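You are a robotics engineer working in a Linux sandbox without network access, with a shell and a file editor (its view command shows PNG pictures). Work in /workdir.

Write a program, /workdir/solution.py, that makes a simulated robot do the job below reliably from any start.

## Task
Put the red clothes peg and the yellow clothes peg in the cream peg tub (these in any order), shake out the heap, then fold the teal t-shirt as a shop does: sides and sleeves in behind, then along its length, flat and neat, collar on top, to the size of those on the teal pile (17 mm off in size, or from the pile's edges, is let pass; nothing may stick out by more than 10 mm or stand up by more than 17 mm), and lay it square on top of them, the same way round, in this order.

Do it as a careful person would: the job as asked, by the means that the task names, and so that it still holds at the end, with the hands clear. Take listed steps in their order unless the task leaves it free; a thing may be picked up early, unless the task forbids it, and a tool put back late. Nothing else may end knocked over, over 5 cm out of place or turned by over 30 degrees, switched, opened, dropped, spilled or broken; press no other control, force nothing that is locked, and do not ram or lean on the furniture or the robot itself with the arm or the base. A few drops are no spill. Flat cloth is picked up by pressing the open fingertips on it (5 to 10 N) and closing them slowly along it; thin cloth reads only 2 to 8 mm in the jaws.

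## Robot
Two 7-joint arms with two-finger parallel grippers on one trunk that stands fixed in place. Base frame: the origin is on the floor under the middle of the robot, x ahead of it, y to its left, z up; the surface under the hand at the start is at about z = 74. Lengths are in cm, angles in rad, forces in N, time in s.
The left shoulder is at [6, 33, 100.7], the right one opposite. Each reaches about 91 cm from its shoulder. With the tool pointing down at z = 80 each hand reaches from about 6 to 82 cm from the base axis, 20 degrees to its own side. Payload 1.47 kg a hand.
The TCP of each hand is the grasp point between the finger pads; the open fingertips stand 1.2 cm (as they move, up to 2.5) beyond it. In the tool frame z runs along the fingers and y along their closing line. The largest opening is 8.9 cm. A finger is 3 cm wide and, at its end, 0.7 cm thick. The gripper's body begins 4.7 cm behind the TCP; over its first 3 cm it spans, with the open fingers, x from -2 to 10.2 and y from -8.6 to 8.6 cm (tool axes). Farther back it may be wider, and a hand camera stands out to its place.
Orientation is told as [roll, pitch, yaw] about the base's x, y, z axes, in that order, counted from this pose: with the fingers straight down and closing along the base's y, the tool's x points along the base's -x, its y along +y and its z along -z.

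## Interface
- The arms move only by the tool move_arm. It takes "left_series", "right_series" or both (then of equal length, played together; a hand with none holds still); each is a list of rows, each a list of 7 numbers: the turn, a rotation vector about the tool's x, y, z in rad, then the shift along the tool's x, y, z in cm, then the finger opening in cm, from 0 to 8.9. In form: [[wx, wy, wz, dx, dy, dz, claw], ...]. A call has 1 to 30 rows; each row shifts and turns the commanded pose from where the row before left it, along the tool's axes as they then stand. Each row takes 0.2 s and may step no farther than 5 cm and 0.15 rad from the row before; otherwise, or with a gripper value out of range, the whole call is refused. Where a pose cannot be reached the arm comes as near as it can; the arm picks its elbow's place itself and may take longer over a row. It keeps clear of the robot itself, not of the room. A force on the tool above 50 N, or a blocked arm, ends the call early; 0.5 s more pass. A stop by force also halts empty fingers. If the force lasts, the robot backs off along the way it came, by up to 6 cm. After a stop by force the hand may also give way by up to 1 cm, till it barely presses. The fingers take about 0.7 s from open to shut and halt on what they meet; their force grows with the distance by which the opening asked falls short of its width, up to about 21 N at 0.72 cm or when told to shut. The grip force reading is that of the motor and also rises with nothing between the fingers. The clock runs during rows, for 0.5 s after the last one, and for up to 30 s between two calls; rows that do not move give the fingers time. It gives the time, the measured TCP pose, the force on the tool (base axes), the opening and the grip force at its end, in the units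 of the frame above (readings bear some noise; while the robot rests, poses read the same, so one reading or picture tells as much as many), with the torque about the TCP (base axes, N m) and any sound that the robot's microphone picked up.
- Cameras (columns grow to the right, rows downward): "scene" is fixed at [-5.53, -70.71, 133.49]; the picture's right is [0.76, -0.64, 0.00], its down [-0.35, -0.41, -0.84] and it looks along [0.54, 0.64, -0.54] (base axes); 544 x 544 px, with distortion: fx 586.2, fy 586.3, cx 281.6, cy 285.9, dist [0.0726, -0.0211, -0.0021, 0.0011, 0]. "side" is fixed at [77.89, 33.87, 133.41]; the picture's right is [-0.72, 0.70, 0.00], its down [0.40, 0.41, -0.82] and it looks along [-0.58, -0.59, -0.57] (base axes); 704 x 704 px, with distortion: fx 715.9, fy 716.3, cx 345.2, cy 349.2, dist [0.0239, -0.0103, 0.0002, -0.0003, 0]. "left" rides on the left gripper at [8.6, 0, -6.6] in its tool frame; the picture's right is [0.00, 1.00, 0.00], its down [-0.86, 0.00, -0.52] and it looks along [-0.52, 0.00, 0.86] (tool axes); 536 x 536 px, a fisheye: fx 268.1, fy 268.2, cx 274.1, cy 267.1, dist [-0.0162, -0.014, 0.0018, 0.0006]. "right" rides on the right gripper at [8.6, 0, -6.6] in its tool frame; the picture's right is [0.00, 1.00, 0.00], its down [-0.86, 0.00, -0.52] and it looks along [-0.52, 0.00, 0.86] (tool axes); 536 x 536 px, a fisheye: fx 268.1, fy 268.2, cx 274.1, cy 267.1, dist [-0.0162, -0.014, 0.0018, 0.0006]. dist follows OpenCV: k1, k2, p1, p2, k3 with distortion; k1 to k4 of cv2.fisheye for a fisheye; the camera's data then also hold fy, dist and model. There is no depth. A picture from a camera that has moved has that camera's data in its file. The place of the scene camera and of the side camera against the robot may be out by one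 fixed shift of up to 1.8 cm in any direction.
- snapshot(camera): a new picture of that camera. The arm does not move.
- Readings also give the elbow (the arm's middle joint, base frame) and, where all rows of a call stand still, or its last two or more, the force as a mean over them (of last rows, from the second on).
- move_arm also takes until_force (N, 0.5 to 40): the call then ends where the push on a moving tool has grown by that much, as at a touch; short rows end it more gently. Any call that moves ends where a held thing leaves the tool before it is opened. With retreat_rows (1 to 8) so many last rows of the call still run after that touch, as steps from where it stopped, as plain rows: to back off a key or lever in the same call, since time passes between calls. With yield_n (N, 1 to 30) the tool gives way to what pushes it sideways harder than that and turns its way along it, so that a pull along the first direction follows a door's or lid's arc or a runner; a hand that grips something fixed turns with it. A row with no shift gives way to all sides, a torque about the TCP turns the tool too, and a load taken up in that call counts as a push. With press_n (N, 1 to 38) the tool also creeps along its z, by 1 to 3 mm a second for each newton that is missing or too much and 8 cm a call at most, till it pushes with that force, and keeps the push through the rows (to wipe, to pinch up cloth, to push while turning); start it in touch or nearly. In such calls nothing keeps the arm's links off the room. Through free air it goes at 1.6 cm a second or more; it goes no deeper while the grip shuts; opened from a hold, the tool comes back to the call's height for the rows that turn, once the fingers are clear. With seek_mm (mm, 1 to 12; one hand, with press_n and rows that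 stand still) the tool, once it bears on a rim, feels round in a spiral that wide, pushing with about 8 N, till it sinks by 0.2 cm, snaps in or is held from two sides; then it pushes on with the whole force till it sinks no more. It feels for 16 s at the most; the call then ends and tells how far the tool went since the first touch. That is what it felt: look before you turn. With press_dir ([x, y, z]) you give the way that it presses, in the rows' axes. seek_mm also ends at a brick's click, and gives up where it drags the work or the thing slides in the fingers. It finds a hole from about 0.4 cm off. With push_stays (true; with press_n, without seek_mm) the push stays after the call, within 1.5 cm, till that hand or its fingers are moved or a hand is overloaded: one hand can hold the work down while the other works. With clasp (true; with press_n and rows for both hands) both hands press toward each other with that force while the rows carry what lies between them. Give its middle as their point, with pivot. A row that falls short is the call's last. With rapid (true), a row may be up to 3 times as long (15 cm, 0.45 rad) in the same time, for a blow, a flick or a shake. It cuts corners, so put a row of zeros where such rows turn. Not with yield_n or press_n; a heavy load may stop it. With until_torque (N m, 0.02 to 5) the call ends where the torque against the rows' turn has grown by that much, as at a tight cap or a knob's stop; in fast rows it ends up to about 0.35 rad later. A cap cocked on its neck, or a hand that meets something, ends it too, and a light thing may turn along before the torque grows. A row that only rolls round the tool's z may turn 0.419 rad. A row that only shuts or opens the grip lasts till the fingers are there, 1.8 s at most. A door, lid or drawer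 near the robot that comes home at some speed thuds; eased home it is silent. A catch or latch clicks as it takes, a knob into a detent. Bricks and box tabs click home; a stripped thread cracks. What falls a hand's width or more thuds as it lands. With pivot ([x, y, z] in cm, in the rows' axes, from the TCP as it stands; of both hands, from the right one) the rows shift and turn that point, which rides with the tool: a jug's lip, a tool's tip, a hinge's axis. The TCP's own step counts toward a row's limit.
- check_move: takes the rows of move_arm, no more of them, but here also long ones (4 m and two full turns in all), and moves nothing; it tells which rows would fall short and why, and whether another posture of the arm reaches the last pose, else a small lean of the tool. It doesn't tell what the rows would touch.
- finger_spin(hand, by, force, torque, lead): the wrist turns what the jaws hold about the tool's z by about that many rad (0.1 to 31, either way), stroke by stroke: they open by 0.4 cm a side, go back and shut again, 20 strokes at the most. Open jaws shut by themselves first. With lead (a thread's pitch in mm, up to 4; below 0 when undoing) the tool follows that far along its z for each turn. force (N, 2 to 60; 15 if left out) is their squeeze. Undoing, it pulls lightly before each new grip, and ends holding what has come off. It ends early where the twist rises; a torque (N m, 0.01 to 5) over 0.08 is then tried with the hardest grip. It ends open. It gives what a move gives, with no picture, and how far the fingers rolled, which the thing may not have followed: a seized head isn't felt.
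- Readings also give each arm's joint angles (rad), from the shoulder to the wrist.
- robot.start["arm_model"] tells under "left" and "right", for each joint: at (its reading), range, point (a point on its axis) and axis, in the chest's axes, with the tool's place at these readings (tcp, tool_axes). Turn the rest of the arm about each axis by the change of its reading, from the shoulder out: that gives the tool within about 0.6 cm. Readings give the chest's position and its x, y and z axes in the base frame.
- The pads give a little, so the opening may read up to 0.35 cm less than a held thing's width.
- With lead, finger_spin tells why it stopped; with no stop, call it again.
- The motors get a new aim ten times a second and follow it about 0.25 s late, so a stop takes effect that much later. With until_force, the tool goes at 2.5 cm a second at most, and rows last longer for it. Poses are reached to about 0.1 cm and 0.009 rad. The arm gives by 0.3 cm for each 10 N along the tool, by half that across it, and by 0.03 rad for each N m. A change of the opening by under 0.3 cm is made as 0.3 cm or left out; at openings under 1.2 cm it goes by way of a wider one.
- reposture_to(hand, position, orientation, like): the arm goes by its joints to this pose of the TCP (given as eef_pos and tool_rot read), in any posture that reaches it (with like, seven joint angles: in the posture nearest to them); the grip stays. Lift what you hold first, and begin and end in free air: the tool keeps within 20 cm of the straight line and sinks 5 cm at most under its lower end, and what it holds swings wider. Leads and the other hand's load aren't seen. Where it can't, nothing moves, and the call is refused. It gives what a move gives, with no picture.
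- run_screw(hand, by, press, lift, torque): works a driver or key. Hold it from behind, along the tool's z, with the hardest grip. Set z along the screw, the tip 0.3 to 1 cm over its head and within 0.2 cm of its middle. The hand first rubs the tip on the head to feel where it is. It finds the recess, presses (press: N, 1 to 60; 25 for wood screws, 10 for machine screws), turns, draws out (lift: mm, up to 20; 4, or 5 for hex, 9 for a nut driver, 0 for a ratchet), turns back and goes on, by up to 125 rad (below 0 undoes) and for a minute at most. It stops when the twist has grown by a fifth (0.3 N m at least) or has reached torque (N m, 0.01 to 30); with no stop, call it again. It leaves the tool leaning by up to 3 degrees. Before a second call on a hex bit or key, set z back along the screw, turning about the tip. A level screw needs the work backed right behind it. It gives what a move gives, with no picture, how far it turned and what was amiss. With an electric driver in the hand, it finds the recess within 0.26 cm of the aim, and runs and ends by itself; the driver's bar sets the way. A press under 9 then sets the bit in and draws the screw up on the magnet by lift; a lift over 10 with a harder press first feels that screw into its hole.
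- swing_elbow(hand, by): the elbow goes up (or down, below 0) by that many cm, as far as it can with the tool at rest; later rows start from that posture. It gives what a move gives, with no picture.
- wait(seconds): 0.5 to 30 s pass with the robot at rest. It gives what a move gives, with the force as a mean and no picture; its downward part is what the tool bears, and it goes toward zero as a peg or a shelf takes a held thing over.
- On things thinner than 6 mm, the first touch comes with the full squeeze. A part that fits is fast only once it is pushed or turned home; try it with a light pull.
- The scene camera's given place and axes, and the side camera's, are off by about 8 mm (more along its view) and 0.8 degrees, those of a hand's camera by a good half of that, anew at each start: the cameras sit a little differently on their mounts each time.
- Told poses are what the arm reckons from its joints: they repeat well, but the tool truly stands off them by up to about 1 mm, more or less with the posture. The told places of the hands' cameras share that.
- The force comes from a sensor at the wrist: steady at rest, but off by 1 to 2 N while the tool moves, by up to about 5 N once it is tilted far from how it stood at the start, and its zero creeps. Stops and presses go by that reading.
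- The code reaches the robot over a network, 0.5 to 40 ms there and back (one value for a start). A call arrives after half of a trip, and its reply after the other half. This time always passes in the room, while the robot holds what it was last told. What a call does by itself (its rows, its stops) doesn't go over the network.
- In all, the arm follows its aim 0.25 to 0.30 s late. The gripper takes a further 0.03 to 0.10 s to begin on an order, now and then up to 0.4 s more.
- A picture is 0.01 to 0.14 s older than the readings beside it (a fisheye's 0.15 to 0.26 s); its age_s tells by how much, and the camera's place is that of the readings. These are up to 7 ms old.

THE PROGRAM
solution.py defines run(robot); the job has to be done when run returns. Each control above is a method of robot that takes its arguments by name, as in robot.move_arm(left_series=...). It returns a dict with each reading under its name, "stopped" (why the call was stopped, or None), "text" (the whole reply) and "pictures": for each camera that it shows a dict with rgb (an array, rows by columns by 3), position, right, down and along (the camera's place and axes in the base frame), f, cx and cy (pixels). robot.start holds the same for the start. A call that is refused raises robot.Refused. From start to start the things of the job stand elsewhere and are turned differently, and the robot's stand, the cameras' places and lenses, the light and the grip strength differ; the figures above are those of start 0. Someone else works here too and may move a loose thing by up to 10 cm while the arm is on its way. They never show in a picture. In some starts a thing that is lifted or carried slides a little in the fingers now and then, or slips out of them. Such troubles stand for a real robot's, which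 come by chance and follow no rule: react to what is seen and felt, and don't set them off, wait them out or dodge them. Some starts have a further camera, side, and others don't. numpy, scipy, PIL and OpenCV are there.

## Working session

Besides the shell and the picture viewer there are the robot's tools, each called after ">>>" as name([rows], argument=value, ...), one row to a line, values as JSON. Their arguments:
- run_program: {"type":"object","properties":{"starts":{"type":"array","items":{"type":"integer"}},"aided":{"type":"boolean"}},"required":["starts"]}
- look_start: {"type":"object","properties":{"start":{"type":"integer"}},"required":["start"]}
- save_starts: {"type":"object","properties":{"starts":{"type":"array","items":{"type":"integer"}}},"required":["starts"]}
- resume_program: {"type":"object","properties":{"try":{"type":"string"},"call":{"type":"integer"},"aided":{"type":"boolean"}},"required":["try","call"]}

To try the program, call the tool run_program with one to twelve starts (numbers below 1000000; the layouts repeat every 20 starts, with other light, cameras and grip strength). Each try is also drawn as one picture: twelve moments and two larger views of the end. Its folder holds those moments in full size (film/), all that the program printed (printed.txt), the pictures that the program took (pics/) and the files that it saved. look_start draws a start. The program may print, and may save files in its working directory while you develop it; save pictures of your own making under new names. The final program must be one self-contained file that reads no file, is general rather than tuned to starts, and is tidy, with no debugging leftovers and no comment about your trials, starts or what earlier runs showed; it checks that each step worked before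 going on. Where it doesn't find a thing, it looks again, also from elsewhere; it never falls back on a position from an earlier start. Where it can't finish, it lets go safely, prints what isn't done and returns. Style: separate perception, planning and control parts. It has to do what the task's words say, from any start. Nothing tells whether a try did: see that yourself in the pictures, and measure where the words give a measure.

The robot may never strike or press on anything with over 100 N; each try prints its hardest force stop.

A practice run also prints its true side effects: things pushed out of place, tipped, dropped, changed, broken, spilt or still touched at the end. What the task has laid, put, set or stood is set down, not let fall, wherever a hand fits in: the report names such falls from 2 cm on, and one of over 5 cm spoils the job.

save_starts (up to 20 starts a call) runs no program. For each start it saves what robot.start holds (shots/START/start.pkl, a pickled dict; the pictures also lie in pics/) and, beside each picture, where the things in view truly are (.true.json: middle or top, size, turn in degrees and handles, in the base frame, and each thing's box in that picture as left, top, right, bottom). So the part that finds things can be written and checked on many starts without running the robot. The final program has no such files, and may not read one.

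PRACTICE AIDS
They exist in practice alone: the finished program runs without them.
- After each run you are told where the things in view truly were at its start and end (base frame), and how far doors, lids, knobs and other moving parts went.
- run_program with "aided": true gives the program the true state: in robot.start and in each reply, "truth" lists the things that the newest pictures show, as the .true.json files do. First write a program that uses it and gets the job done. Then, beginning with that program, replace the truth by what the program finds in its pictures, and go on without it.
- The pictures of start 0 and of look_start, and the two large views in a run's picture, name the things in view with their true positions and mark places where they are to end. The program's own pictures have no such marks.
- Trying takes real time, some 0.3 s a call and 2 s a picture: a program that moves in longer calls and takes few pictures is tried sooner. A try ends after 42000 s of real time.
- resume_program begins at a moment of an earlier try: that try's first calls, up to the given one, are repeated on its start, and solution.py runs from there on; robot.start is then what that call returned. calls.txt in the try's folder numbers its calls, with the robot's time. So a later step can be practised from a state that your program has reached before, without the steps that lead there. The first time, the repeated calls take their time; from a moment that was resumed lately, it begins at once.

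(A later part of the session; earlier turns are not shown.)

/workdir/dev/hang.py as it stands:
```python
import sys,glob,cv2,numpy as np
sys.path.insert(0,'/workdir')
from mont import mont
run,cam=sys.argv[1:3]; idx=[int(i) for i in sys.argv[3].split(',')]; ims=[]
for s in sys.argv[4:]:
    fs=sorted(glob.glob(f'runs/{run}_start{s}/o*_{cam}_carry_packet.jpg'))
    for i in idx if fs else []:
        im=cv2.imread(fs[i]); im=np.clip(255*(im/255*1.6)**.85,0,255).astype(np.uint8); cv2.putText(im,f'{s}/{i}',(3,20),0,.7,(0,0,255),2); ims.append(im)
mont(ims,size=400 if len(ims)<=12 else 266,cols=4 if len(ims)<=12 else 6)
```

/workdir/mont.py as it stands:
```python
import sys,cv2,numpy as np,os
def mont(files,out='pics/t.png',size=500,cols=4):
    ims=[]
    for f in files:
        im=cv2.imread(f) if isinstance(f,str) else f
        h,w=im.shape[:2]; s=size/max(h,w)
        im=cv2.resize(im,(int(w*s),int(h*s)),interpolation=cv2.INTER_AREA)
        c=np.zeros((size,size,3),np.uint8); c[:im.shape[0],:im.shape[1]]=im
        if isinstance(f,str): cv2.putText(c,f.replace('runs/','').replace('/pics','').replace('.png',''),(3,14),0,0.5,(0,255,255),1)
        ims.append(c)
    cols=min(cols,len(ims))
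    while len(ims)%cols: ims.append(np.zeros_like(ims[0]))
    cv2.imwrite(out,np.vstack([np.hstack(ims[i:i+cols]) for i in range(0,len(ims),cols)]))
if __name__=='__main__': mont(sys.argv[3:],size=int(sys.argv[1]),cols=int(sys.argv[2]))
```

```bash
cd /workdir && cat src/p6_control.py src/p7_job.py
```

```text
# ---------------------------------------------------------------------------
# Control
# ---------------------------------------------------------------------------

MOST_ROWS = 30
BRISK, STEADY, GENTLE = 34.0, 19.0, 11.0
PINCH_TRIES = 3


class Arms:
    """Moves the hands, and keeps the poses that they were last told."""

    def __init__(self, robot):
        self.robot, self.reading = robot, robot.start
        self.aim = {}
        for hand in HANDS:
            roll = SIDE[hand] * self.reading[hand + "_joint angles"][6]
            self.aim[hand] = self.measured(hand, azimuth(hand, self.reading[hand + "_eef_pos"]) + PI + roll, self.gap(hand))

    def measured(self, hand, near_yaw, opening):
        axes = Rotation.from_euler("xyz", self.reading[hand + "_tool_rot"]).as_matrix() @ POINTING_DOWN
        return Pose.of_tool(np.array(self.reading[hand + "_eef_pos"], float), axes, near_yaw, opening)

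    def gap(self, hand):
        return self.reading[hand + "_finger_gap"]

    def holding(self):
        return [hand for hand in HANDS if self.aim[hand].opening == 0 and self.gap(hand) > 0.08]

    def play(self, paths, **options):
        """Plays one pose a row; tells whether the hands got to the end."""
        scale = 3 if options.get("rapid") else 1
        paths = in_short_steps({hand: [self.aim[hand], *path] for hand, path in paths.items()}, 4.9 * scale, 0.145 * scale)
        for first in range(0, len(next(iter(paths.values()))), MOST_ROWS):
            parts = {hand: [self.aim[hand], *path[first:first + MOST_ROWS]] for hand, path in paths.items()}
            self.reading = self.robot.move_arm(**{hand + "_series": rows_along(part) for hand, part in parts.items()}, **options)
            if not all([self._note_end(hand, part, "press_n" in options) for hand, part in parts.items()]):
                return False
        return True

    def _note_end(self, hand, path, pressed):
        end = path[-1]
        now = self.measured(hand, end.yaw, end.opening)
        off = np.abs(np.subtract(now, end))
        if self.reading["stopped"] or off[:2 if pressed else 3].max() > 1.2 or off[3:6].max() > 0.08:
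            nearest = min(path, key=lambda pose: distance(pose[:3], now[:3]))
            self.aim[hand] = self.measured(hand, nearest.yaw, end.opening)
            return False
        if pressed:
            end = end.but(z=now.z - 0.3)
        elif distance(path[-2][:3], end[:3]) < 1.6:
            end = end.but(at=now.at, z=now.z)
        self.aim[hand] = end
        return True

    def glide(self, goals, speed=BRISK):
        """Goes smoothly to a pose, or through a list of poses, for each hand named."""
        routes = {hand: [goal] if isinstance(goal, Pose) else goal for hand, goal in goals.items()}
        routes = {hand: [self.aim[hand]] + [within_reach(hand, pose) for pose in route] for hand, route in routes.items()}
        return self.play(eased(routes, speed), rapid=True)

    def reach(self, goals, speed=BRISK):
        if not self.glide(goals, speed):
            raise Mishap("a hand did not get to its place")

    def check_grip(self, hands, arrived=True):
        if not arrived or set(hands) - set(self.holding()):
            raise Mishap("the grip was lost or the way was blocked")

    def carry(self, goals, speed=STEADY):
        self.check_grip(goals, self.glide(goals, speed))

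    def settle_elbow(self, hand):
        """Sets the elbow upright again; left to itself it drifts toward the trunk or a joint's end."""
        aim = self.aim[hand]
        toward = azimuth(hand, aim.at)
        if abs(self.reading[hand + "_joint angles"][2]) > 0.3:
            like = [-SIDE[hand] * toward, 0, 0, 1.7, 0, 1.5, SIDE[hand] * (aim.yaw - toward - PI)]
            with suppress(self.robot.Refused):
                self.reading = self.robot.reposture_to(hand=hand, position=self.reading[hand + "_eef_pos"],
                                                       orientation=self.reading[hand + "_tool_rot"], like=list(map(float, like)))
                self.aim[hand] = self.measured(hand, aim.yaw, aim.opening)

    def lower_to_touch(self, hand, z, force):
        start = self.aim[hand]
        self.play({hand: straight(start, start.but(z=z), int((start.z - z) / 0.35) + 1)}, until_force=force)

    def set_opening(self, hands, opening):
        self.play({hand: [self.aim[hand].but(opening=opening)] for hand in hands})

    def pinch(self, starts, pinches):
        """Presses the open fingertips on the cloth and shuts them along it; a hand that gets nothing tries farther in."""
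        routes = {hand: [pose.moved(7 * pinches[hand].sweep, 8), pose.moved(up=3), pose] for hand, pose in starts.items()}
        for tries in range(1, PINCH_TRIES + 1):
            self.reach(routes)
            self.play({hand: closing_path(self.aim[hand], pinches[hand].sweep) for hand in routes}, press_n=6)
            again = {hand: pose.moved(tries * (0.9 * pinches[hand].sweep - 0.5 * pinches[hand].camera))
                     for hand, pose in starts.items() if hand not in self.holding()}
            if not again:
                return
            routes = {hand: [starts[hand].moved(up=3), pose.moved(up=3), pose] for hand, pose in again.items()}
        raise Mishap("the cloth could not be pinched")

    def stroke(self, way, heights, length):
        self.play({hand: stroke_path(hand, self.aim[hand], way, height, length) for hand, height in heights.items()}, rapid=True)

    def let_go(self, hands=HANDS):
        """Opens where the hands are and rises clear."""
        opened = {hand: self.aim[hand].but(opening=max(self.aim[hand].opening, 3.5)) for hand in hands}
        self.play({hand: [pose.moved(up=up) for up in (0.02, 0.04, 1, 4, 8)] for hand, pose in opened.items()})


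class Cameras:
    """The hands' cameras, with their mount errors taken out once these are known."""

    def __init__(self, robot, arms):
        self.robot, self.arms = robot, arms
        self.mounts = {hand: np.zeros(6) for hand in HANDS}

    def picture(self, hand):
        return Picture(self.robot.snapshot(camera=hand)["pictures"][hand], self.mounts[hand], self.arms.gap(hand))

    def calibrate(self, hand, shots):
        self.mounts[hand] = calibrate_mount(shots)


# ---------------------------------------------------------------------------
# The job
# ---------------------------------------------------------------------------

PEG_SLOTS = {"red": 1.6, "yellow": -1.6}
PEG_TRIES, SPREAD_TRIES, FOLD_TRIES = 5, 16, 4
SURVEY_MIDDLE = {LEFT: np.array([45.0, 0.0, 0.0]), RIGHT: np.array([44.0, -48.0, 0.0])}
SURVEY_VIEWS = (((0, -5, 108), 0.5 * PI, 0), ((8, 0, 116), PI, 0), ((2, 5, 108), PI, 0.5), ((0, 7, 111), 1.45 * PI, 0))
PARKED_LEFT = Pose.of((42, 18), 109.5, PI, opening=WIDE)
SIDE_STROKE = 2
MOST_OVERHANG = 1.3


class Job:
    """The steps of the job. Each looks at its result, and raises Mishap or Unfinished if that is not right."""

    def __init__(self, robot):
        self.arms = Arms(robot)
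        self.cameras = Cameras(robot, self.arms)
        self.board = self.board_home = self.workspace = None

    # Looking

    def survey(self, first_shots):
        """Calibrates both hand cameras from several sides and finds the board."""
        shots = {hand: [first_shots[hand]] for hand in HANDS}
        for offset, yaw, lean in SURVEY_VIEWS:
            self.arms.glide({hand: Pose.of_camera(SURVEY_MIDDLE[hand] + offset, yaw, lean * AHEAD) for hand in HANDS})
            for hand in HANDS:
                shots[hand].append(self.cameras.picture(hand).data)
        for hand in HANDS:
            self.cameras.calibrate(hand, shots[hand])
        self.look_at_board()
        self.board_home = self.board

    def rise_to(self, goals):
        self.arms.glide({hand: [self.arms.aim[hand].but(z=max(self.arms.aim[hand].z, 88)), goal] for hand, goal in goals.items()})

    def views_of_board(self):
        """Pictures of the board and what is on it: from above, then from other places."""
        middle = np.array([*(self.board.origin if self.board else SURVEY_MIDDLE[RIGHT][:2]), 0])
        for offset, yaw in (((6, 0, 112), PI), ((8, 10, 120), PI), ((0, -6, 114), 0.6 * PI)):
            self.rise_to({LEFT: PARKED_LEFT, RIGHT: Pose.of_camera(middle + offset, yaw)})
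            yield self.cameras.picture(RIGHT)

    def search(self, name, find):
        for picture in self.views_of_board():
            found = find(picture)
            if found is not None:
                return found, picture
        raise Unfinished(f"the {name} was not found")

    def look_at_board(self):
        self.board, picture = self.search("board", find_board)
        return picture

    def look_at_pile(self, top=PILE_TOP):
        def find(picture):
            return find_pile(picture, self.board, top)

        return find(self.look_at_board()) or self.search("pile", find)[0]

    def trace_pile(self, pile, top):
        pictures = []
        for pose in corner_views(pile):
            self.rise_to({RIGHT: pose})
            pictures.append(self.cameras.picture(RIGHT))
        return pile_outline(pictures, pile, top)

    def look_at_shirt(self):
        y = self.workspace.lane.world([45, 0])[1] if self.workspace else 0.0
        for x, z in ((45, 109.5), (40, 120)):
            self.rise_to({hand: Pose.of((x, y + SIDE[hand] * 13), z, PI, opening=WIDE) for hand in HANDS})
            for hand in HANDS:
                self.arms.settle_elbow(hand)
            pictures = [self.cameras.picture(hand) for hand in HANDS]
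            self.workspace = Workspace(self.board, find_basin(pictures[0]))
            with suppress(Mishap):
                return Silhouette(pictures, self.board)
        raise Unfinished("the shirt was not found")

    # The pegs

    def put_pegs_away(self):
        """Puts in the tub each peg that is not seen there."""
        for colour in PEG_SLOTS:
            self.put_peg_away(colour)

    def put_peg_away(self, colour):
        for tries_left in range(PEG_TRIES, -1, -1):
            tub, picture = self.search("peg tub", find_tub)
            if peg_in_tub(picture, tub, colour):
                return
            if not tries_left:
                raise Unfinished(f"the {colour} peg is not in the tub")
            peg = find_peg(picture, colour) or self.search(f"{colour} peg", lambda picture: find_peg(picture, colour))[0]
            try:
                self.pick_peg(peg, colour)
                self.set_peg_down(PEG_SLOTS[colour])
            except Mishap:
                self.release_peg()

    def pick_peg(self, peg, colour):
        def over(place):
            return Pose.of(place.origin, 85.5, PI + wrapped(place.angle, PI), opening=3.6)

        floor = BOARD_TOP if (np.abs(self.board.local(peg.origin)) < BOARD_HALF).all() else TABLE
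        self.arms.reach({RIGHT: over(peg)})
        close_up = find_peg(self.cameras.picture(RIGHT), colour, floor)
        if close_up is None or distance(close_up.origin, peg.origin) > 3:
            raise Mishap("the peg has been moved")
        self.arms.reach({RIGHT: [over(close_up).but(z=82), over(close_up).but(z=floor + 2.6)]}, STEADY)
        self.arms.lower_to_touch(RIGHT, floor + 0.23, 6)
        self.arms.set_opening([RIGHT], 0)
        self.arms.carry({RIGHT: self.arms.aim[RIGHT].but(z=82.5)})

    def set_peg_down(self, slot):
        tub = find_tub(self.cameras.picture(RIGHT))
        for place in ((-6, 0), (-10, -5)):
            if tub is None:
                self.arms.carry({RIGHT: Pose.of(self.board.world((0, 10)) + place, 88, PI)})
                tub = find_tub(self.cameras.picture(RIGHT))
        if tub is None:
            raise Mishap("the peg tub is not in view")
        tub = Place(tub.origin, wrapped(tub.angle, PI / 2))
        above = Pose.of(tub.world([0, slot]), BOARD_TOP + TUB_HEIGHT + 1.6, PI + tub.angle)
        self.arms.carry({RIGHT: above})
        self.arms.carry({RIGHT: above.but(z=BOARD_TOP + 2.2)}, GENTLE)
        self.arms.lower_to_touch(RIGHT, BOARD_TOP + 0.2, 3)
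        self.arms.set_opening([RIGHT], 2.4)
        self.arms.glide({RIGHT: self.arms.aim[RIGHT].but(z=86)}, STEADY)

    def release_peg(self):
        """After a mishap with a peg: sets it down if it is still held, and lets go."""
        if self.arms.holding():
            self.arms.lower_to_touch(RIGHT, TABLE + 0.2, 3)
            self.arms.let_go([RIGHT])

    # Spreading the shirt out

    def spread_out(self):
        """Takes the shirt up and lays it out until it lies flat on its face, hem far; gives its outline and frame."""
        shakes = lays = 0
        for _ in range(SPREAD_TRIES):
            seen = self.look_at_shirt()
            lying = seen.lying()
            if ready_to_fold(lying, self.workspace.lane):
                return seen, lying.place
            pinches = hem_pinches(lying.hem, lying.face_up) if lying and lays < 3 else {}
            try:
                if pinches and all(self.workspace.can_pinch(pinch.at) for pinch in pinches.values()):
                    shakes, lays = 0, lays + 1
                    self.lay_by_hem(self.turn_round(pinches) if hands_would_cross(pinches) else pinches)
                else:
                    shakes, lays = shakes + 1, 0
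                    spread_wide = box_around(seen.outline)[2] > 21
                    self.shake_out(end_pinches(seen, self.workspace, shakes % 3 == 0 or (shakes % 3 == 2 and spread_wide)))
            except Mishap:
                self.put_down()
        raise Unfinished("the shirt would not lie flat")

    def take_up(self, pinches, lane, along, z, widest=np.inf):
        starts, hold = self.workspace.plan_hold(pinches, lane)
        self.arms.pinch(starts, pinches)
        hold = hold._replace(span=min(distance(self.arms.aim[LEFT].at, self.arms.aim[RIGHT].at), widest))
        self.arms.carry(hold.lift_route(self.arms.aim, along, z))
        return hold

    def lay_down(self, hold, route):
        self.arms.carry(hold.route(*route))
        self.arms.stroke(hold.lane.along, dict.fromkeys(HANDS, 0.8), 3)

    def shake_out(self, pinches):
        """Shakes the shirt while it hangs slack, draws it taut, and lays it down toward the robot."""
        hold = self.take_up(pinches, self.workspace.lane, 42, 113, widest=30)
        hold = hold._replace(span=max(hold.span, 26))
        jerks = hold.route(*[(45, 124), (45, 124), (41, 113), (41, 113)] * 3)
        self.arms.check_grip(HANDS, self.arms.play(jerks, rapid=True))
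        taut, rows = hold._replace(span=46), int((46 - hold.span) / 0.7) + 1
        self.arms.play({hand: straight(self.arms.aim[hand], taut.pose(hand, 41, 113), rows) for hand in HANDS}, until_force=3)
        self.arms.check_grip(HANDS)
        hold = hold._replace(span=distance(self.arms.aim[LEFT].at, self.arms.aim[RIGHT].at) - 1.0)
        self.arms.carry(hold.route((43, 113), (60, 113), (62, 107), (45, 87.5), (28, 75.6)), 21)
        self.arms.let_go()

    def lay_by_hem(self, pinches):
        hold = self.take_up(pinches, self.workspace.lane, 16, 118.6)
        self.lay_down(hold, [(18, 115.6), (30, 108.6), (HEM_AT - 5.5, 76.6), (HEM_AT - 2, 74.9)])

    def turn_round(self, pinches):
        """Takes the hem with the hands changed over and puts it down crosswise; gives the pinches that can now be made."""
        lane = self.workspace.lane
        crosswise = Place(lane.world([47, 0]), lane.angle + PI / 2)
        hold = self.take_up(changed_over(pinches), crosswise, -4, 114)
        self.lay_down(hold, [(-9.5, 107), (-9.5, 95), (5, 76.6), (8, 74.9)])
        hem = self.look_at_shirt().hem()
        if hem is None or distance(hem.mean(0), crosswise.world([10, 0])) > 6:
            raise Mishap("the hem did not come down flat")
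        return hem_pinches(hem, face_up=True)

    def put_down(self):
        """After a mishap: lays what the hands still hold on the table and lets go."""
        aim, lane = self.arms.aim, self.workspace.lane
        lifted = [hand for hand in self.arms.holding() if aim[hand].z > 95]
        if len(lifted) == 1:
            hand, = lifted
            other, = set(HANDS) - {hand}
            self.rise_to({other: Pose.of((35, SIDE[other] * 42), 112, PI, opening=WIDE)})
            self.arms.glide({hand: Pose.of(lane.world([62, -SIDE[hand] * 4]), 120, PI)}, STEADY)
            self.arms.glide({hand: Pose.of(lane.world([28, SIDE[hand] * 10]), 76, PI)}, STEADY)
        elif lifted:
            hold = Hold(lane, min(distance(aim[LEFT].at, aim[RIGHT].at), 30), {hand: aim[hand].yaw for hand in HANDS})
            self.arms.glide(hold.route((55, 105), (30, 77)), STEADY)
        self.arms.let_go()

    # Folding and stacking

    def fold_over(self, folds, rows, stroke):
        pinches = {hand: fold.pinch for hand, fold in folds.items()}
        self.arms.pinch(self.workspace.pinch_poses(pinches), pinches)
        paths = {hand: fold_path(hand, self.arms.aim[hand], fold, rows) for hand, fold in folds.items()}
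        if not self.arms.play(paths, rapid=True):
            self.arms.glide({hand: path[-1].but(lean=UPRIGHT) for hand, path in paths.items()}, GENTLE)
        self.arms.stroke(pinches[LEFT].sweep, {hand: fold.height for hand, fold in folds.items()}, stroke)
        return self.look_at_shirt()

    def fold(self, seen, shirt):
        for side in (-1, 1):
            seen = self.fold_over(side_fold(seen, shirt, side), 10, SIDE_STROKE)
            if any(abs(max(side * seen.extent(shirt, 1, *band)) - CREASE) > 2.0 for band in ((4, 16), (24, 36))):
                raise Mishap("a side did not fold in straight")
        seen = self.fold_over(length_fold(seen, shirt), 14, 4)
        if np.ptp(seen.extent(shirt, 0, -6, 6)) > 25:
            raise Mishap("the shirt did not fold in half")
        return seen

    def stack(self, seen, shirt):
        """Lays the folded shirt on the pile and pats it flat; tells whether it lies square."""
        pile = self.look_at_pile()
        self.push_board(board_shift(self.board, pile.place, seen))
        pile = self.look_at_pile()
        pile = squared_up(pile, self.trace_pile(pile, PILE_TOP))
        self.carry_packet(packet_frame(self.look_at_shirt(), shirt), pile.place)
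        self.rise_to({LEFT: PARKED_LEFT})
        for pose in pat_poses(pile.place):
            self.arms.glide({RIGHT: pose}, STEADY)
            self.arms.lower_to_touch(RIGHT, PILE_TOP + 0.1, 8)
            self.arms.glide({RIGHT: pose}, STEADY)
        return overhang(self.trace_pile(pile, STACK_TOP), pile) < MOST_OVERHANG

    def carry_packet(self, packet, pile):
        pinches = packet_pinches(packet)
        self.arms.pinch(self.workspace.pinch_poses(pinches), pinches)
        left, right = (self.arms.aim[hand].at for hand in HANDS)
        span = distance(left, right)
        self.arms.carry(packet_route(Place((left + right) / 2, line_turn(self.arms.aim)), span, LIFTING))
        self.arms.carry(packet_route(pile, span, STACKING[:1]), 13)
        self.arms.carry(packet_route(pile, span, STACKING[1:]), GENTLE)
        self.arms.play(leaving_path(self.arms.aim, pile))

    def take_off_pile(self):
        """Takes the shirt back to the table by its crease."""
        pile = self.look_at_pile(STACK_TOP)
        place = pile.place
        pinch = Pinch(place.world([3.2 - pile.length / 2, 0]), place.along, -place.across, 5.0, PILE_TOP + 0.6)
        self.arms.pinch({RIGHT: pinch_pose(RIGHT, pinch, pinch.camera)}, {RIGHT: pinch})
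        self.arms.carry({RIGHT: [self.arms.aim[RIGHT].moved(place.along * along, up) for along, up in ((3, 8), (10, 22), (10, 38))]})
        self.put_down()

    def push_board(self, shift):
        if abs(shift @ self.board.across) > 1.0:
            down, along, up = push_route(self.board, shift)
            self.arms.glide({RIGHT: down})
            self.arms.glide({RIGHT: along}, 7)
            self.arms.glide({RIGHT: up})

    def put_board_back(self):
        for _ in range(3):
            along, across = self.board.local(self.board_home.origin)
            if abs(across) < 1.5 and abs(along) < 4.0:
                return
            self.push_board(self.board_home.origin - self.board.origin)
            self.look_at_board()
        raise Unfinished("the board is not back in its place")

    def fold_and_stack(self):
        on_pile = False
        for _ in range(FOLD_TRIES):
            try:
                if on_pile:
                    self.take_off_pile()
                    on_pile = False
                seen, shirt = self.spread_out()
                if self.stack(self.fold(seen, shirt), shirt):
                    return
                on_pile = True
            except Mishap:
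                self.put_down()
            finally:
                self.put_board_back()
        raise Unfinished("the shirt does not lie square on the pile" if on_pile else "the shirt is not folded and on the pile")


def run(robot):
    job = Job(robot)
    try:
        job.survey(robot.start["pictures"])
        job.put_pegs_away()
        job.fold_and_stack()
        job.put_pegs_away()
    except (Unfinished, Mishap, robot.Refused) as trouble:
        job.arms.let_go()
        print("Not done:", trouble)
```

```bash
cd /workdir && cat src/p1_camera.py src/p2_things.py src/p3_shirt.py; cat dev/wrap.py dev/b4.py
```

```text
# ---------------------------------------------------------------------------
# Perception: cameras
# ---------------------------------------------------------------------------

class Picture:
    """A hand camera's picture. `mount` is the camera's error on its mount: a turn and a shift in its own axes."""

    def __init__(self, data, mount=np.zeros(6), opening=8.9):
        self.data = data
        self.finger_at = 0.04 + 0.043 * opening
        self.rgb = data["rgb"]
        told = np.array([data["right"], data["down"], data["along"]], float).T
        self.axes = told @ Rotation.from_rotvec(mount[:3]).as_matrix()
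        self.position = np.asarray(data["position"], float) + told @ mount[3:]
        self.focal = np.array([data["f"], data["fy"]])
        self.centre = np.array([data["cx"], data["cy"]])

    def _bent(self, angle):
        k, square = self.data["dist"], angle * angle
        return angle * (1 + square * (k[0] + square * (k[1] + square * (k[2] + square * k[3]))))

    def pixels(self, points):
        seen = (np.asarray(points, float) - self.position) @ self.axes
        radius = np.hypot(seen[..., 0], seen[..., 1]) + 1e-9
        angle = np.arctan2(radius, seen[..., 2])
        pixels = seen[..., :2] * (self._bent(angle) / radius)[..., None] * self.focal + self.centre
        return np.where((angle < 1.2)[..., None], pixels, -1e4)

    def bearings(self, pixels):
        """Unit rays in the camera's own axes."""
        flat = (np.asarray(pixels, float) - self.centre) / self.focal
        bent = np.linalg.norm(flat, axis=-1) + 1e-9
        angle = bent.copy()
        for _ in range(5):
            angle += bent - self._bent(angle)
        return np.concatenate([flat * (np.sin(angle) / bent)[..., None], np.cos(angle)[..., None]], -1)

    def usable(self):
        """Pixels inside the fisheye's circle that do not show the gripper."""
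        rows, columns = np.indices(self.rgb.shape[:2])
        x, y = (columns - self.centre[0]) / self.focal[0], (rows - self.centre[1]) / self.focal[1]
        gripper = (y > 0.62) | ((y > 0.16) & (np.abs(np.abs(x) - self.finger_at - 0.5 * (y - 0.16)) < 0.09 + 0.6 * (y - 0.16)))
        return ((np.hypot(x, y) < 1.06) & ~gripper).astype(np.uint8)


def matched_bearings(pictures):
    """Features that two pictures share, as (first picture, second picture, rays in the first, rays in the second)."""
    sift = cv2.SIFT_create(nfeatures=3000, contrastThreshold=0.006, enable_precise_upscale=True)
    rays, looks = [], []
    for picture in pictures:
        points, look = sift.detectAndCompute(cv2.cvtColor(picture.rgb, cv2.COLOR_RGB2GRAY), picture.usable())
        rays.append(picture.bearings([point.pt for point in points]))
        looks.append(np.sqrt(look / (look.sum(1, keepdims=True) + 1e-6)))
    pairs = []
    for i, j in itertools.combinations(range(len(pictures)), 2):
        a, b = rays[i] @ pictures[i].axes.T, rays[j] @ pictures[j].axes.T
        base = unit(pictures[j].position - pictures[i].position)
        normals = np.cross(base, a)
        normals /= np.linalg.norm(normals, axis=1, keepdims=True)
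        can_meet = (np.abs(normals @ b.T) < 0.06) & ((a @ base)[:, None] > b @ base - 0.05) & (a @ b.T > 0.7)
        unlike = np.where(can_meet, np.sqrt(np.maximum(2 - 2 * looks[i] @ looks[j].T, 0)), 2)
        own = np.arange(len(a))
        best, second = np.argsort(unlike, 1)[:, :2].T
        good = (unlike[own, best] < np.minimum(0.8 * unlike[own, second], 0.42)) & (unlike.argmin(0)[best] == own)
        pairs.append((i, j, rays[i][good], rays[j][best[good]]))
    return pairs


def calibrate_mount(shots):
    """The mount error that makes the features matched between one camera's pictures meet in space."""
    pairs = matched_bearings([Picture(shot) for shot in shots])

    def misses(mount):
        mounted = [Picture(shot, mount) for shot in shots]
        out = []
        for i, j, first, second in pairs:
            a, b = first @ mounted[i].axes.T, second @ mounted[j].axes.T
            base = unit(mounted[j].position - mounted[i].position)
            spread = np.hypot(np.linalg.norm(np.cross(base, a), axis=1), np.linalg.norm(np.cross(base, b), axis=1))
            out.append(np.cross(a, b) @ base / (spread + 1e-6))
        return np.concatenate(out)

    expected = np.array([0.01, 0.01, 0.01, 0.5, 0.5, 0.5])
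    mount = np.zeros(6)
    for noise in (0.015, 0.005, 0.002):
        fit = least_squares(lambda m: np.r_[misses(m) / noise, 0.5 * m / expected], mount, loss="cauchy", x_scale=expected)
        mount = fit.x
    return mount


class TopView:
    """A picture redrawn as seen from straight above, for things at height z, with the table's colour made grey."""

    def __init__(self, picture, z, x_range, y_range, cell=0.15):
        self.cell = cell
        self.corner = np.array([x_range[0], y_range[0]], float)
        x, y = np.meshgrid(np.arange(*x_range, cell), np.arange(*y_range, cell), indexing="ij")
        self.points = np.stack([x, y], -1)
        pixels = picture.pixels(np.stack([x, y, np.full_like(x, z)], -1)).astype(np.float32)
        self.seen = cv2.remap(picture.usable(), pixels, None, cv2.INTER_NEAREST) > 0
        rgb = cv2.remap(picture.rgb, pixels, None, cv2.INTER_LINEAR).astype(np.float32)
        self.rgb = cv2.GaussianBlur(rgb / table_colour(picture), (0, 0), 0.12 / cell)

    def cells(self, points):
        return (np.asarray(points, float) - self.corner) / self.cell

    def sample(self, field, points):
        cells = self.cells(points).astype(np.float32).reshape(-1, 1, 2)[..., ::-1]
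        values = cv2.remap(field, np.ascontiguousarray(cells), None, cv2.INTER_LINEAR, borderMode=cv2.BORDER_REPLICATE)
        return values.reshape(np.shape(points)[:-1])

    def patches(self, mask, least_area):
        """Connected parts of a mask, largest first."""
        count, labels, stats, _ = cv2.connectedComponentsWithStats(mask.astype(np.uint8))
        areas = stats[:, cv2.CC_STAT_AREA] * self.cell ** 2
        return [labels == k for k in sorted(range(1, count), key=lambda k: -areas[k]) if areas[k] >= least_area]

    def outline(self, mask):
        contours, _ = cv2.findContours(mask.astype(np.uint8), cv2.RETR_EXTERNAL, cv2.CHAIN_APPROX_NONE)
        return self.corner + max(contours, key=len)[:, 0, ::-1] * self.cell

    def depth(self, mask):
        """Distance to the mask's edge: positive inside, negative outside."""
        inside = cv2.distanceTransform(mask.astype(np.uint8), cv2.DIST_L2, 5)
        outside = cv2.distanceTransform((~mask).astype(np.uint8), cv2.DIST_L2, 5)
        return np.where(mask, inside - 0.5, 0.5 - outside).astype(np.float32) * self.cell

    def grown(self, mask, by):
        size = 2 * int(round(abs(by) / self.cell)) + 1
        disc = cv2.getStructuringElement(cv2.MORPH_ELLIPSE, (size, size))
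        return (cv2.dilate if by > 0 else cv2.erode)(mask.astype(np.uint8), disc) > 0

    def area(self, mask):
        return float(mask.sum()) * self.cell ** 2

    def coloured(self, colour, paler=0.0):
        """Where the view has a colour; `paler` lets weaker shades of yellow and red pass."""
        red, green, blue = np.moveaxis(self.rgb, -1, 0)
        cool = (green + blue) / 2
        if colour == "teal":
            return (red < 0.66 * cool) & (cool - red > 0.06) & self.seen
        masks = {
            "yellow": lambda: (blue < (0.6 + paler) * green) & (green > 0.7 * red),
            "red": lambda: (green < (0.57 + 0.7 * paler) * red) & (blue < 0.68 * red) & (blue > 0.8 * green),
            "pink": lambda: (green < 0.72 * red) & (blue > 1.08 * green),
            "wood": lambda: (blue < 0.74 * red) & (green > 0.62 * red) & (green < red),
        }
        return masks[colour]() & (red > 0.25) & self.seen


def table_colour(picture):
    x, y = np.meshgrid(np.arange(26, 80, 1.0), np.arange(-70, 30, 1.0))
    pixels = picture.pixels(np.stack([x, y, np.full_like(x, TABLE)], -1)).astype(np.float32)
    seen = cv2.remap(picture.usable(), pixels, None, cv2.INTER_NEAREST) > 0
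    colours = cv2.remap(picture.rgb, pixels, None, cv2.INTER_LINEAR)[seen].astype(np.float32) + 1
    plain = colours[colours.min(1) > 0.62 * colours.max(1)]
    return np.median(plain if len(plain) > 20 else colours, axis=0)


class Edge:
    """A line with the thing on its left, to be matched with a field that is +1 on the thing and -1 beside it."""

    def __init__(self, *lines, margin=0.8):
        points, inward = [], []
        for a, b in (pair for line in lines for pair in zip(line, line[1:])):
            count = int(np.ceil(distance(a, b) / 0.8))
            points += [np.add(a, np.subtract(b, a) * (k + 0.5) / count) for k in range(count)]
            inward += [left_of(unit(np.subtract(b, a)))] * count
        self.points = np.array(points)
        self.probes = np.array([self.points + margin * np.array(inward), self.points - margin * np.array(inward)])

    def match(self, view, field, place):
        inside, outside = view.sample(field, place.world(self.probes))
        return float(np.mean(inside - outside) / 2)

    def settle(self, view, field, place):
        """The best matching frame near `place`."""
        middle = self.points.mean(0)

        def shifted(frame):
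            return Place(frame.world(-middle), frame.angle)

        start = Place(place.world(middle), place.angle)
        return shifted(refined(start, lambda frame: -self.match(view, field, shifted(frame)), 0.4, 0.04))

    def search(self, view, field, angles):
        """The best matching frame anywhere in the view."""
        stride = int(round(0.45 / view.cell))
        coarse, middle = np.ascontiguousarray(field[::stride, ::stride]), self.points.mean(0)
        found = []
        for angle in angles:
            cells = np.round(Place(np.zeros(2), angle).world(self.probes - middle) / (stride * view.cell)).astype(int)
            radius = np.abs(cells).max()
            kernel = np.zeros((2 * radius + 1,) * 2, np.float32)
            for side, weight in zip(cells + radius, (1, -1)):
                np.add.at(kernel, tuple(side.T), weight)
            score = cv2.filter2D(coarse, -1, kernel, borderType=cv2.BORDER_REPLICATE)
            at = view.points[::stride, ::stride][np.unravel_index(score.argmax(), score.shape)]
            found.append((score.max(), Place(Place(at, angle).world(-middle), angle)))
        return self.settle(view, field, max(found, key=lambda item: item[0])[1])


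def refined(place, cost, shift, turn):
    """The frame near `place` with the least cost."""
    start = np.array([*place.origin, place.angle])
    simplex = start + np.vstack([np.zeros(3), np.diag([shift, shift, turn])])
    options = dict(initial_simplex=simplex, xatol=4e-3, fatol=1e-4)
    best = minimize(lambda q: cost(Place(q[:2], q[2])), start, method="Nelder-Mead", options=options).x
    return Place(best[:2], best[2])

# ---------------------------------------------------------------------------
# Perception: pegs, tub, board and pile
# ---------------------------------------------------------------------------

WORK_X, WORK_Y = (20, 80), (-82, 10)
Pile = namedtuple("Pile", "place length width")


def box_around(points):
    """Smallest rectangle round the points: its frame (first axis along the long side), length and width."""
    corners = cv2.boxPoints(cv2.minAreaRect(points.astype(np.float32))).astype(float)
    short, long = sorted((corners[1] - corners[0], corners[2] - corners[1]), key=np.linalg.norm)
    return Place(corners.mean(0), heading(long)), np.linalg.norm(long), np.linalg.norm(short)


def cloth_patches(view, least_area=40):
    """Teal patches with the print on them filled in."""
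    teal = view.coloured("teal")
    yellow = view.coloured("yellow", 0.1)
    cloth = teal | (yellow & view.grown(view.grown(teal, 2.2), -2.2))
    patches = []
    for patch in view.patches(view.grown(view.grown(cloth, 0.3), -0.3), least_area):
        for hole in view.patches(~patch, 0)[1:]:
            if view.area(hole) < 3 or yellow[hole].mean() > 0.3:
                patch = patch | hole
        patches.append(patch)
    return patches


def find_peg(picture, colour, floor=BOARD_TOP):
    """The peg's frame, first axis along it; None if it is not in view."""
    view = TopView(picture, floor + 0.6 * PEG_HEIGHT, WORK_X, WORK_Y, 0.1)
    mask = view.coloured(colour)
    for patch in cloth_patches(view):
        mask &= ~patch
    for patch in view.patches(view.grown(view.grown(mask, 0.6), -0.6), 3.0):
        points = view.points[patch]
        _, length, width = box_around(points)
        if abs(length - PEG_LENGTH) < 1.8 and width < 3.6:
            frame = Place(points.mean(0), heading(np.linalg.svd(points - points.mean(0), full_matrices=False)[2][0]))
            along = frame.local(points)[:, 0]
            return Place(frame.world([(along.min() + along.max()) / 2, 0]), frame.angle)
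    return None


def find_tub(picture):
    """The tub's frame, from the bright line of its square rim; None if it is not in view."""
    view = TopView(picture, BOARD_TOP + TUB_HEIGHT, WORK_X, WORK_Y)
    pale = view.rgb.min(-1)
    ridge = cv2.morphologyEx(pale, cv2.MORPH_TOPHAT, cv2.getStructuringElement(cv2.MORPH_ELLIPSE, (9, 9)))
    ridge = cv2.GaussianBlur(np.minimum(ridge, 0.15) * (pale > 0.6) * view.seen, (0, 0), 1.0)
    half, steps = TUB_SIDE / 2 - 0.15, np.linspace(-3.4, 3.4, 18)
    sides = np.array([Place(np.zeros(2), k * PI / 2).world([(half, s) for s in steps]) for k in range(4)])

    def support(place):
        return np.sqrt(view.sample(ridge, place.world(sides)).mean(1)).mean()

    guesses = []
    for angle in np.arange(0, PI / 2, 0.07):
        score = 0
        for side in Place(np.zeros(2), angle).world(sides):
            kernel = np.zeros((91, 91), np.float32)
            kernel[tuple(np.round(side / view.cell + 45).astype(int).T)] = 1 / len(side)
            score = score + np.sqrt(np.maximum(cv2.filter2D(ridge, -1, kernel), 0))
        guesses.append(Place(view.points[np.unravel_index(score.argmax(), score.shape)], angle))
    place = refined(max(guesses, key=support), lambda place: -support(place), 0.3, 0.04)
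    return place if support(place) > 0.17 else None


def peg_in_tub(picture, tub, colour):
    view = TopView(picture, BOARD_TOP + TUB_FLOOR + 0.6 * PEG_HEIGHT, WORK_X, WORK_Y)
    inside = np.abs(tub.local(view.points)).max(-1) < TUB_SIDE / 2 - 0.8
    return view.area(view.coloured(colour, 0.1) & inside) > 1.0


def find_board(picture):
    """The board's frame, first axis along its short side and away from the robot; None if it is not in view."""
    view = TopView(picture, BOARD_TOP, WORK_X, WORK_Y)
    wood = view.grown(view.grown(view.coloured("wood"), -0.3), 0.3)
    bare = (view.rgb.min(-1) > 0.86 * view.rgb.max(-1)) & view.seen
    field = cv2.GaussianBlur(wood.astype(np.float32) - bare, (0, 0), 2)
    rim = Edge([BOARD_CORNERS[k % 4] for k in range(5)], margin=0.5)
    place = rim.search(view, field, np.arange(-PI / 2, PI / 2, 0.04))
    return place if rim.match(view, field, place) > 0.3 else None


def find_pile(picture, board, top=PILE_TOP):
    """The pile on the board, its frame pointing to the collar (the print is nearer the other end); None if not seen."""
    view = TopView(picture, top - 1.2, WORK_X, (-85, 40))
    for patch in cloth_patches(view, 250):
        place, length, width = box_around(view.points[patch])
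        if distance(place.origin, board.origin) < 16 and length < 30:
            on_print = view.points[patch & view.coloured("yellow")]
            if len(on_print) and place.local(on_print.mean(0))[0] > 0:
                place = Place(place.origin, wrapped(place.angle + PI))
            return Pile(place, length, width)
    return None


def pile_outline(pictures, pile, top):
    """The outline that pictures taken from above the pile's corners agree on, and so free of parallax."""
    x, y = pile.place.origin
    views = [TopView(picture, top - 2.2, (x - 20, x + 20), (y - 18, y + 18), 0.1) for picture in pictures]
    masks = [(cloth_patches(view, 250) or [~view.seen])[0] | ~view.seen for view in views]
    return views[0].outline(np.all(masks, 0) & np.any([view.seen for view in views], 0))


def squared_up(pile, outline):
    """The pile with its frame and size fitted to the straight sides of its outline."""
    along, across = pile.place.local(outline).T
    beside = np.abs(along) < 0.3 * pile.length
    (slope_a, left), (slope_b, right) = (np.polyfit(along[side], across[side], 1) for side in (beside & (across > 0), beside & (across < 0)))
    frame = Place(pile.place.world([0, (left + right) / 2]), pile.place.angle + (slope_a + slope_b) / 2)
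    along, across = frame.local(outline).T
    near, far = np.median(along[(along < 0) & (np.abs(across) < 0.3 * pile.width)]), along.max()
    return Pile(Place(frame.world([(near + far) / 2, 0]), frame.angle), far - near, left - right)


def overhang(outline, pile):
    """How far an outline reaches beyond the pile's edges at most."""
    return float((np.abs(pile.place.local(outline)) - np.array([pile.length, pile.width]) / 2).max())


def find_basin(picture):
    """Points along the rim of the pink washing tub; none if it is not in view."""
    view = TopView(picture, TABLE + BASIN_HEIGHT, (20, 90), (-10, 60), 0.3)
    patches = view.patches(view.coloured("pink"), 30)
    return view.outline(patches[0]) if patches else np.empty((0, 2))


# ---------------------------------------------------------------------------
# Perception: the shirt
# ---------------------------------------------------------------------------

# The flat shirt's outline in its own frame, which starts at the hem's middle and points to the collar.
HALF_WIDTH, SHIRT_LENGTH = 15.9, 43.5
PRINT_AT = (27.0, 0.0)
OUTLINE_PLAY = 1.5
TOP = Edge([(40.3, -12.5), (43.5, -5.3), (42.3, -2.7), (42, 0), (42.3, 2.7), (43.5, 5.3), (40.3, 12.5)],
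           [(21, HALF_WIDTH), (11, HALF_WIDTH)], [(11, -HALF_WIDTH), (21, -HALF_WIDTH)], margin=OUTLINE_PLAY)
Lying = namedtuple("Lying", "place hem flat face_up")


def frame_of_hem(ends):
    return Place(ends.mean(0), heading(ends[1] - ends[0]) + PI / 2)


class Silhouette:
    """The loose shirt's outline on the table, as far as several pictures agree on it."""

    def __init__(self, pictures, board):
        views = [TopView(picture, TABLE + 0.4, (12, 84), (-42, 42)) for picture in pictures]
        self.view = view = views[0]
        yellow = [each.coloured("yellow") for each in views]
        cloth = [each.coloured("teal") | each.coloured("yellow", 0.1) for each in views]
        agreed = np.any(cloth, 0) & np.all([mask | ~each.seen for mask, each in zip(cloth, views)], 0)
        on_board = board.local(view.points)
        off_board = (np.abs(on_board) > BOARD_HALF + 0.5).any(-1) & (on_board[..., 1] > 0)
        patches = view.patches(view.grown(view.grown(agreed & off_board, 0.45), -0.45), 40)
        if not patches:
            raise Mishap("the shirt is not in view")
        mask = ~view.patches(~patches[0], 0)[0]
        self.outline = view.outline(mask)
        self.points = view.points[mask]
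        self.printed = view.points[mask & np.any(yellow, 0)]
        self.field = np.clip(view.depth(mask) / OUTLINE_PLAY, -1, 1)

    def corners(self, arm=26):
        """Indices of the outline's sharp outward turns, judged over `arm` points to each side."""
        ahead = np.roll(self.outline, -arm, 0) - self.outline
        directions = np.arctan2(ahead[:, 1], ahead[:, 0])
        turns = wrapped(directions - np.roll(directions, arm))
        return np.flatnonzero((turns > 0.7) & (turns == maximum_filter1d(turns, arm, mode="wrap")))

    def hem(self, arm=50):
        """The hem's ends: square corners a shirt's width apart on a straight edge. None if there are none."""
        found = []
        for i, j in itertools.permutations(self.corners(), 2):
            ends, last = self.outline[[i, j]], (j - i) % len(self.outline)
            local = Place(ends[0], heading(ends[1] - ends[0])).local(np.roll(self.outline, -i, 0))
            length, bow = local[last, 0], np.abs(local[:last, 1]).max()
            if 26 < length < 34.5 and bow < 3.2 and self.print_fits(frame_of_hem(ends)):
                slants = [abs(heading(side) - PI / 2) for side in (local[-arm], local[(last + arm) % len(local)] - local[last])]
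                if max(slants) < 0.7:
                    found.append((abs(length - 2 * HALF_WIDTH) / 4 + bow / 2 + sum(slants), ends))
        return min(found, key=lambda item: item[0])[1] if found else None

    def print_area(self, chosen=slice(None)):
        return len(self.printed[chosen]) * self.view.cell ** 2

    def print_fits(self, shirt):
        return self.print_area() < 10 or distance(shirt.local(self.printed.mean(0)), PRINT_AT) < 11

    def lying(self):
        """How the shirt lies; None while its hem is not free."""
        hem = self.hem()
        if hem is None:
            return None
        by_hem = frame_of_hem(hem)
        by_top = TOP.settle(self.view, self.field, by_hem)
        if TOP.match(self.view, self.field, by_top) > 0.78 and distance(by_hem.origin, by_top.origin) < 2.5:
            place = Place(by_hem.origin, heading(by_top.world([SHIRT_LENGTH, 0]) - by_hem.origin))
            return Lying(place, hem, True, self.print_area() > 10)
        return Lying(by_hem, hem, False, self.fish_faces_left(by_hem))

    def fish_faces_left(self, shirt):
        """True of a shirt on its back, also with its top turned over: the printed fish's body is left of the axis."""
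        across = shirt.local(self.printed)[:, 1]
        if self.print_area() > 20:
            across -= (across.min() + across.max()) / 2
        return self.print_area(np.abs(across - 2.6) < 1.5) > self.print_area(np.abs(across + 2.6) < 1.5)

    def extent(self, frame, axis, low, high):
        """Least and greatest reach along one axis of a frame, typical of the band from `low` to `high` on the other."""
        local = frame.local(self.points)
        bands = [local[np.abs(local[:, 1 - axis] - at) < 0.3, axis] for at in np.linspace(low, high, 7)]
        reaches = [(band.min(), band.max()) for band in bands if len(band)]
        if len(reaches) < 4:
            raise Mishap("the shirt does not lie where it should")
        return np.median(reaches, axis=0)

    def outward(self, tip):
        """The way in which a corner of the outline points."""
        near = self.points[np.linalg.norm(self.points - tip, axis=1) < 4.5]
        return unit(tip - near.mean(0))


# ======================= development wrapper =======================
import os, sys, time, pickle, traceback
_LOG = open('log.txt', 'w'); _T0 = time.time()
np.set_printoptions(precision=2, suppress=True, linewidth=250)
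def log(*a): print(*a, file=_LOG, flush=True)
def start_no(): return int(os.getcwd().split('start')[-1].split('_')[0])
def where():
    names = []; f = sys._getframe(1)
    while f:
        if type(f.f_locals.get('self')).__name__ == 'Job' and not f.f_code.co_name.startswith('<'): names.append(f.f_code.co_name)
        f = f.f_back
    return [n for n in names[::-1] if n not in ('fold_and_stack', 'rise_to', 'views_of_board', 'search')] or ['-']
class Timeout(BaseException): pass
BUDGET = 9000
class Proxy:
    def __init__(s, r): s.r = r; s.start = r.start; s.Refused = r.Refused; s.n = 0; s.job = None; s.cam = 'side' if 'side' in r.start['pictures'] else 'scene'; s.truth = None
    def move_arm(s, **k):
        if time.time() - _T0 > BUDGET: raise Timeout()
        t0 = time.time(); r = s.r.move_arm(**k); s.n += 1; w = where(); s.last = r
        hs = [h for h in HANDS if h + '_series' in k]
        extra = ' | '.join(l for l in r['text'].split('\n') if not l.startswith(('time', 'left_', 'right_', 'chest')) and 'joints allow' not in l and not l.startswith('stopped'))
        log(f"#{s.n} t={r['time']} rt={time.time()-t0:.0f} n={len(k[hs[0]+'_series'])} {'/'.join(w[-2:])}", *[f"{h[0].upper()}{np.round(r[h+'_eef_pos'],1).tolist()} F{r[h+'_ft_force']} g{r[h+'_finger_gap']} e{np.round(r[h+'_elbow']).astype(int).tolist()}" for h in hs],
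            *[f'{a}={b}' for a, b in k.items() if 'series' not in a and a != 'rapid'], (r['stopped'] or '')[:90], extra[:250])
        if s.job and s.job.arms.holding() and any(r[h + '_finger_gap'] > .08 for h in hs) and 'peg' not in ''.join(w) and 'press_n' not in k: s.outside(w[-1])
        return r
    def reposture_to(s, **k):
        t0 = time.time()
        try: r = s.r.reposture_to(**k)
        except s.Refused as e: log('   reposture refused', e); raise
        s.n += 1; h = k['hand']; log(f"#{s.n} t={r['time']} rt={time.time()-t0:.0f} reposture {h}", s.job.arms.reading[h + '_joint angles'], '->', r[h + '_joint angles'], r[h + '_elbow'], np.subtract(r[h + '_eef_pos'], k['position']))
        return r
    def outside(s, tag):
        for cam in ([c for c in ('scene', 'side') if c in s.start['pictures']] if tag == 'carry_packet' else [s.cam]):
            p = s.r.snapshot(camera=cam)['pictures'][cam]; s.n += 1; im = p['rgb'][..., ::-1]
            if tag == 'carry_packet':
                c = np.mean([s.job.arms.aim[h][:3] if False else s.last[h + '_eef_pos'] for h in HANDS], 0); c[2] = max(c[2] - 11, 80)
                q = (c - p['position']) @ np.array([p['right'], p['down'], p['along']]).T; k = 400 / 36 * q[2] / p['f']
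                u, v = q[0] / q[2] * p['f'] + p['cx'], q[1] / q[2] * p['f'] + p['cy']
                im = cv2.warpAffine(np.ascontiguousarray(im), np.array([[k, 0, 200 - k * u], [0, k, 200 - k * v]]), (400, 400), flags=cv2.INTER_CUBIC)
                cv2.imwrite(f'o{s.n:03d}_{cam}_{tag}.jpg', im)
            else: cv2.imwrite(f'o{s.n:03d}_{tag}.jpg', im)
    def snapshot(s, camera):
        r = s.r.snapshot(camera=camera); s.n += 1; w = where(); s.truth = r.get('truth')
        pickle.dump(dict(r['pictures'][camera], truth=r.get('truth'), mount=s.job.cameras.mounts[camera], gap=s.job.arms.gap(camera), board=s.job.board and tuple(s.job.board), where=w), open(f'v{s.n:03d}_{camera}.pkl', 'wb'))
        t = [t for t in r.get('truth') or [] if t['name'] == 'teal t-shirt']
        log(f'#{s.n} snap {camera}', '/'.join(w[-2:]), {k: t[0][k] for k in ('own_corners', 'neck', 'lies_open', 'top_z') if k in t[0]} if t and camera == RIGHT and 'peg' not in ''.join(w) and 'survey' not in w else '')
        if camera == RIGHT and ('look_at_shirt' in w or 'stack' in w): s.outside('look')
        return r
def _spy(owner, name, show):
    f = getattr(owner, name) if isinstance(owner, type) else owner[name]
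    def g(*a, **k):
        r = f(*a, **k); log('   >', name, show(r, *a)); return r
    if isinstance(owner, type): setattr(owner, name, g)
    else: owner[name] = g
_spy(Silhouette, 'lying', lambda r, s: r and ('UP' if r.face_up else 'dn', 'FLAT' if r.flat else 'hem', round(distance(*r.hem), 1), r.place.origin, round(wrapped(r.place.angle - PI), 3)))
_spy(globals(), 'hands_would_cross', lambda r, *a: ('TURN' if r else 'HEM', [p.at for p in a[0].values()]))
_spy(globals(), 'side_fold', lambda r, s, sh, side: (side, [s.extent(sh, 1, *band) for band in ((2, 8), (10, 20), (24, 30), (32, 38))]))
_spy(globals(), 'length_fold', lambda r, s, sh: (0, [s.extent(sh, 1, *band) for band in ((2, 8), (10, 20), (24, 30), (32, 38))]))
_spy(globals(), 'end_pinches', lambda r, *a: (a[2], [p.at for p in r.values()]))
_spy(globals(), 'find_pile', lambda r, *a: r)
_spy(globals(), 'find_board', lambda r, *a: r)
_spy(globals(), 'packet_frame', lambda r, s, sh: (r, 'len', s.extent(r, 0, 4.5, 6), s.extent(r, 0, -6, -4.5), 'w', s.extent(r, 1, 2, 6), s.extent(r, 1, 12, 16)))
_mi = Mishap.__init__
def _mishap(s, *a): log('   !! Mishap', a, where()); _mi(s, *a)
Mishap.__init__ = _mishap
_ji = Job.__init__
def _job(s, robot): _ji(s, robot); robot.job = s
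Job.__init__ = _job
_run = run
def variant(n): pass
def main(p): _run(p)
def run(robot):
    variant(start_no())
    try: main(Proxy(robot))
    except Timeout: log('TIMEOUT'); print('dev timeout')
    except Exception: log(traceback.format_exc()); print('CRASH')
    log('END', round(time.time() - _T0))

def dev_views(self, pile):
    for off in ((2, -7, 104), (2, 7, 104), (11, 0, 104)):
        self.arms.glide({RIGHT: Pose.of_camera(np.array([*pile.place.origin, 0]) + off, PI)})
        self.cameras.picture(RIGHT)
Job.dev_views = dev_views
_spy(globals(), 'squared_up', lambda r, *a: r)
_spy(globals(), 'overhang', lambda r, *a: r)
_tp = Job.trace_pile
def trace_pile(self, pile, top):
    o = _tp(self, pile, top); n = self.arms.robot.n
    pickle.dump(dict(outline=o, pile=(tuple(pile.place), pile.length, pile.width)), open(f'p{n:03d}.pk', 'wb'))
    return o
Job.trace_pile = trace_pile
_cp = Job.carry_packet
def carry_packet(self, packet, pile):
    _cp(self, packet, pile); self.look_at_board()
Job.carry_packet = carry_packet
ORDER = [101, 108, 113, 111, 102, 104, 105, 112, 100, 117, 109, 110]
def variant(n):
    global HEM_CREASE
    HEM_CREASE = [8.3, 9.05][ORDER.index(n) % 2]; log('VAR', HEM_CREASE)
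pat_poses = lambda pile: []
MOST_OVERHANG = 9
BUDGET = 8400
```

```bash
cd /workdir && python dev/hang.py 021 scene 0,1,2,3 101 108 113 && cp pics/t.png pics/t1.png && python dev/hang.py 021 side 0,1,2,3 101 108 113 111 102 104 105 112 100 117 109 110; ls runs/021_start1*/ | grep side_carry | wc -l; for s in 101 108 113 111 102 104 105 112 100 117 109 110; do echo $s $(ls runs/021_start$s | grep -c side_carry); done
```

```text
48
101 4
108 4
113 4
111 4
102 4
104 4
105 4
112 4
100 4
117 4
109 4
110 4
```

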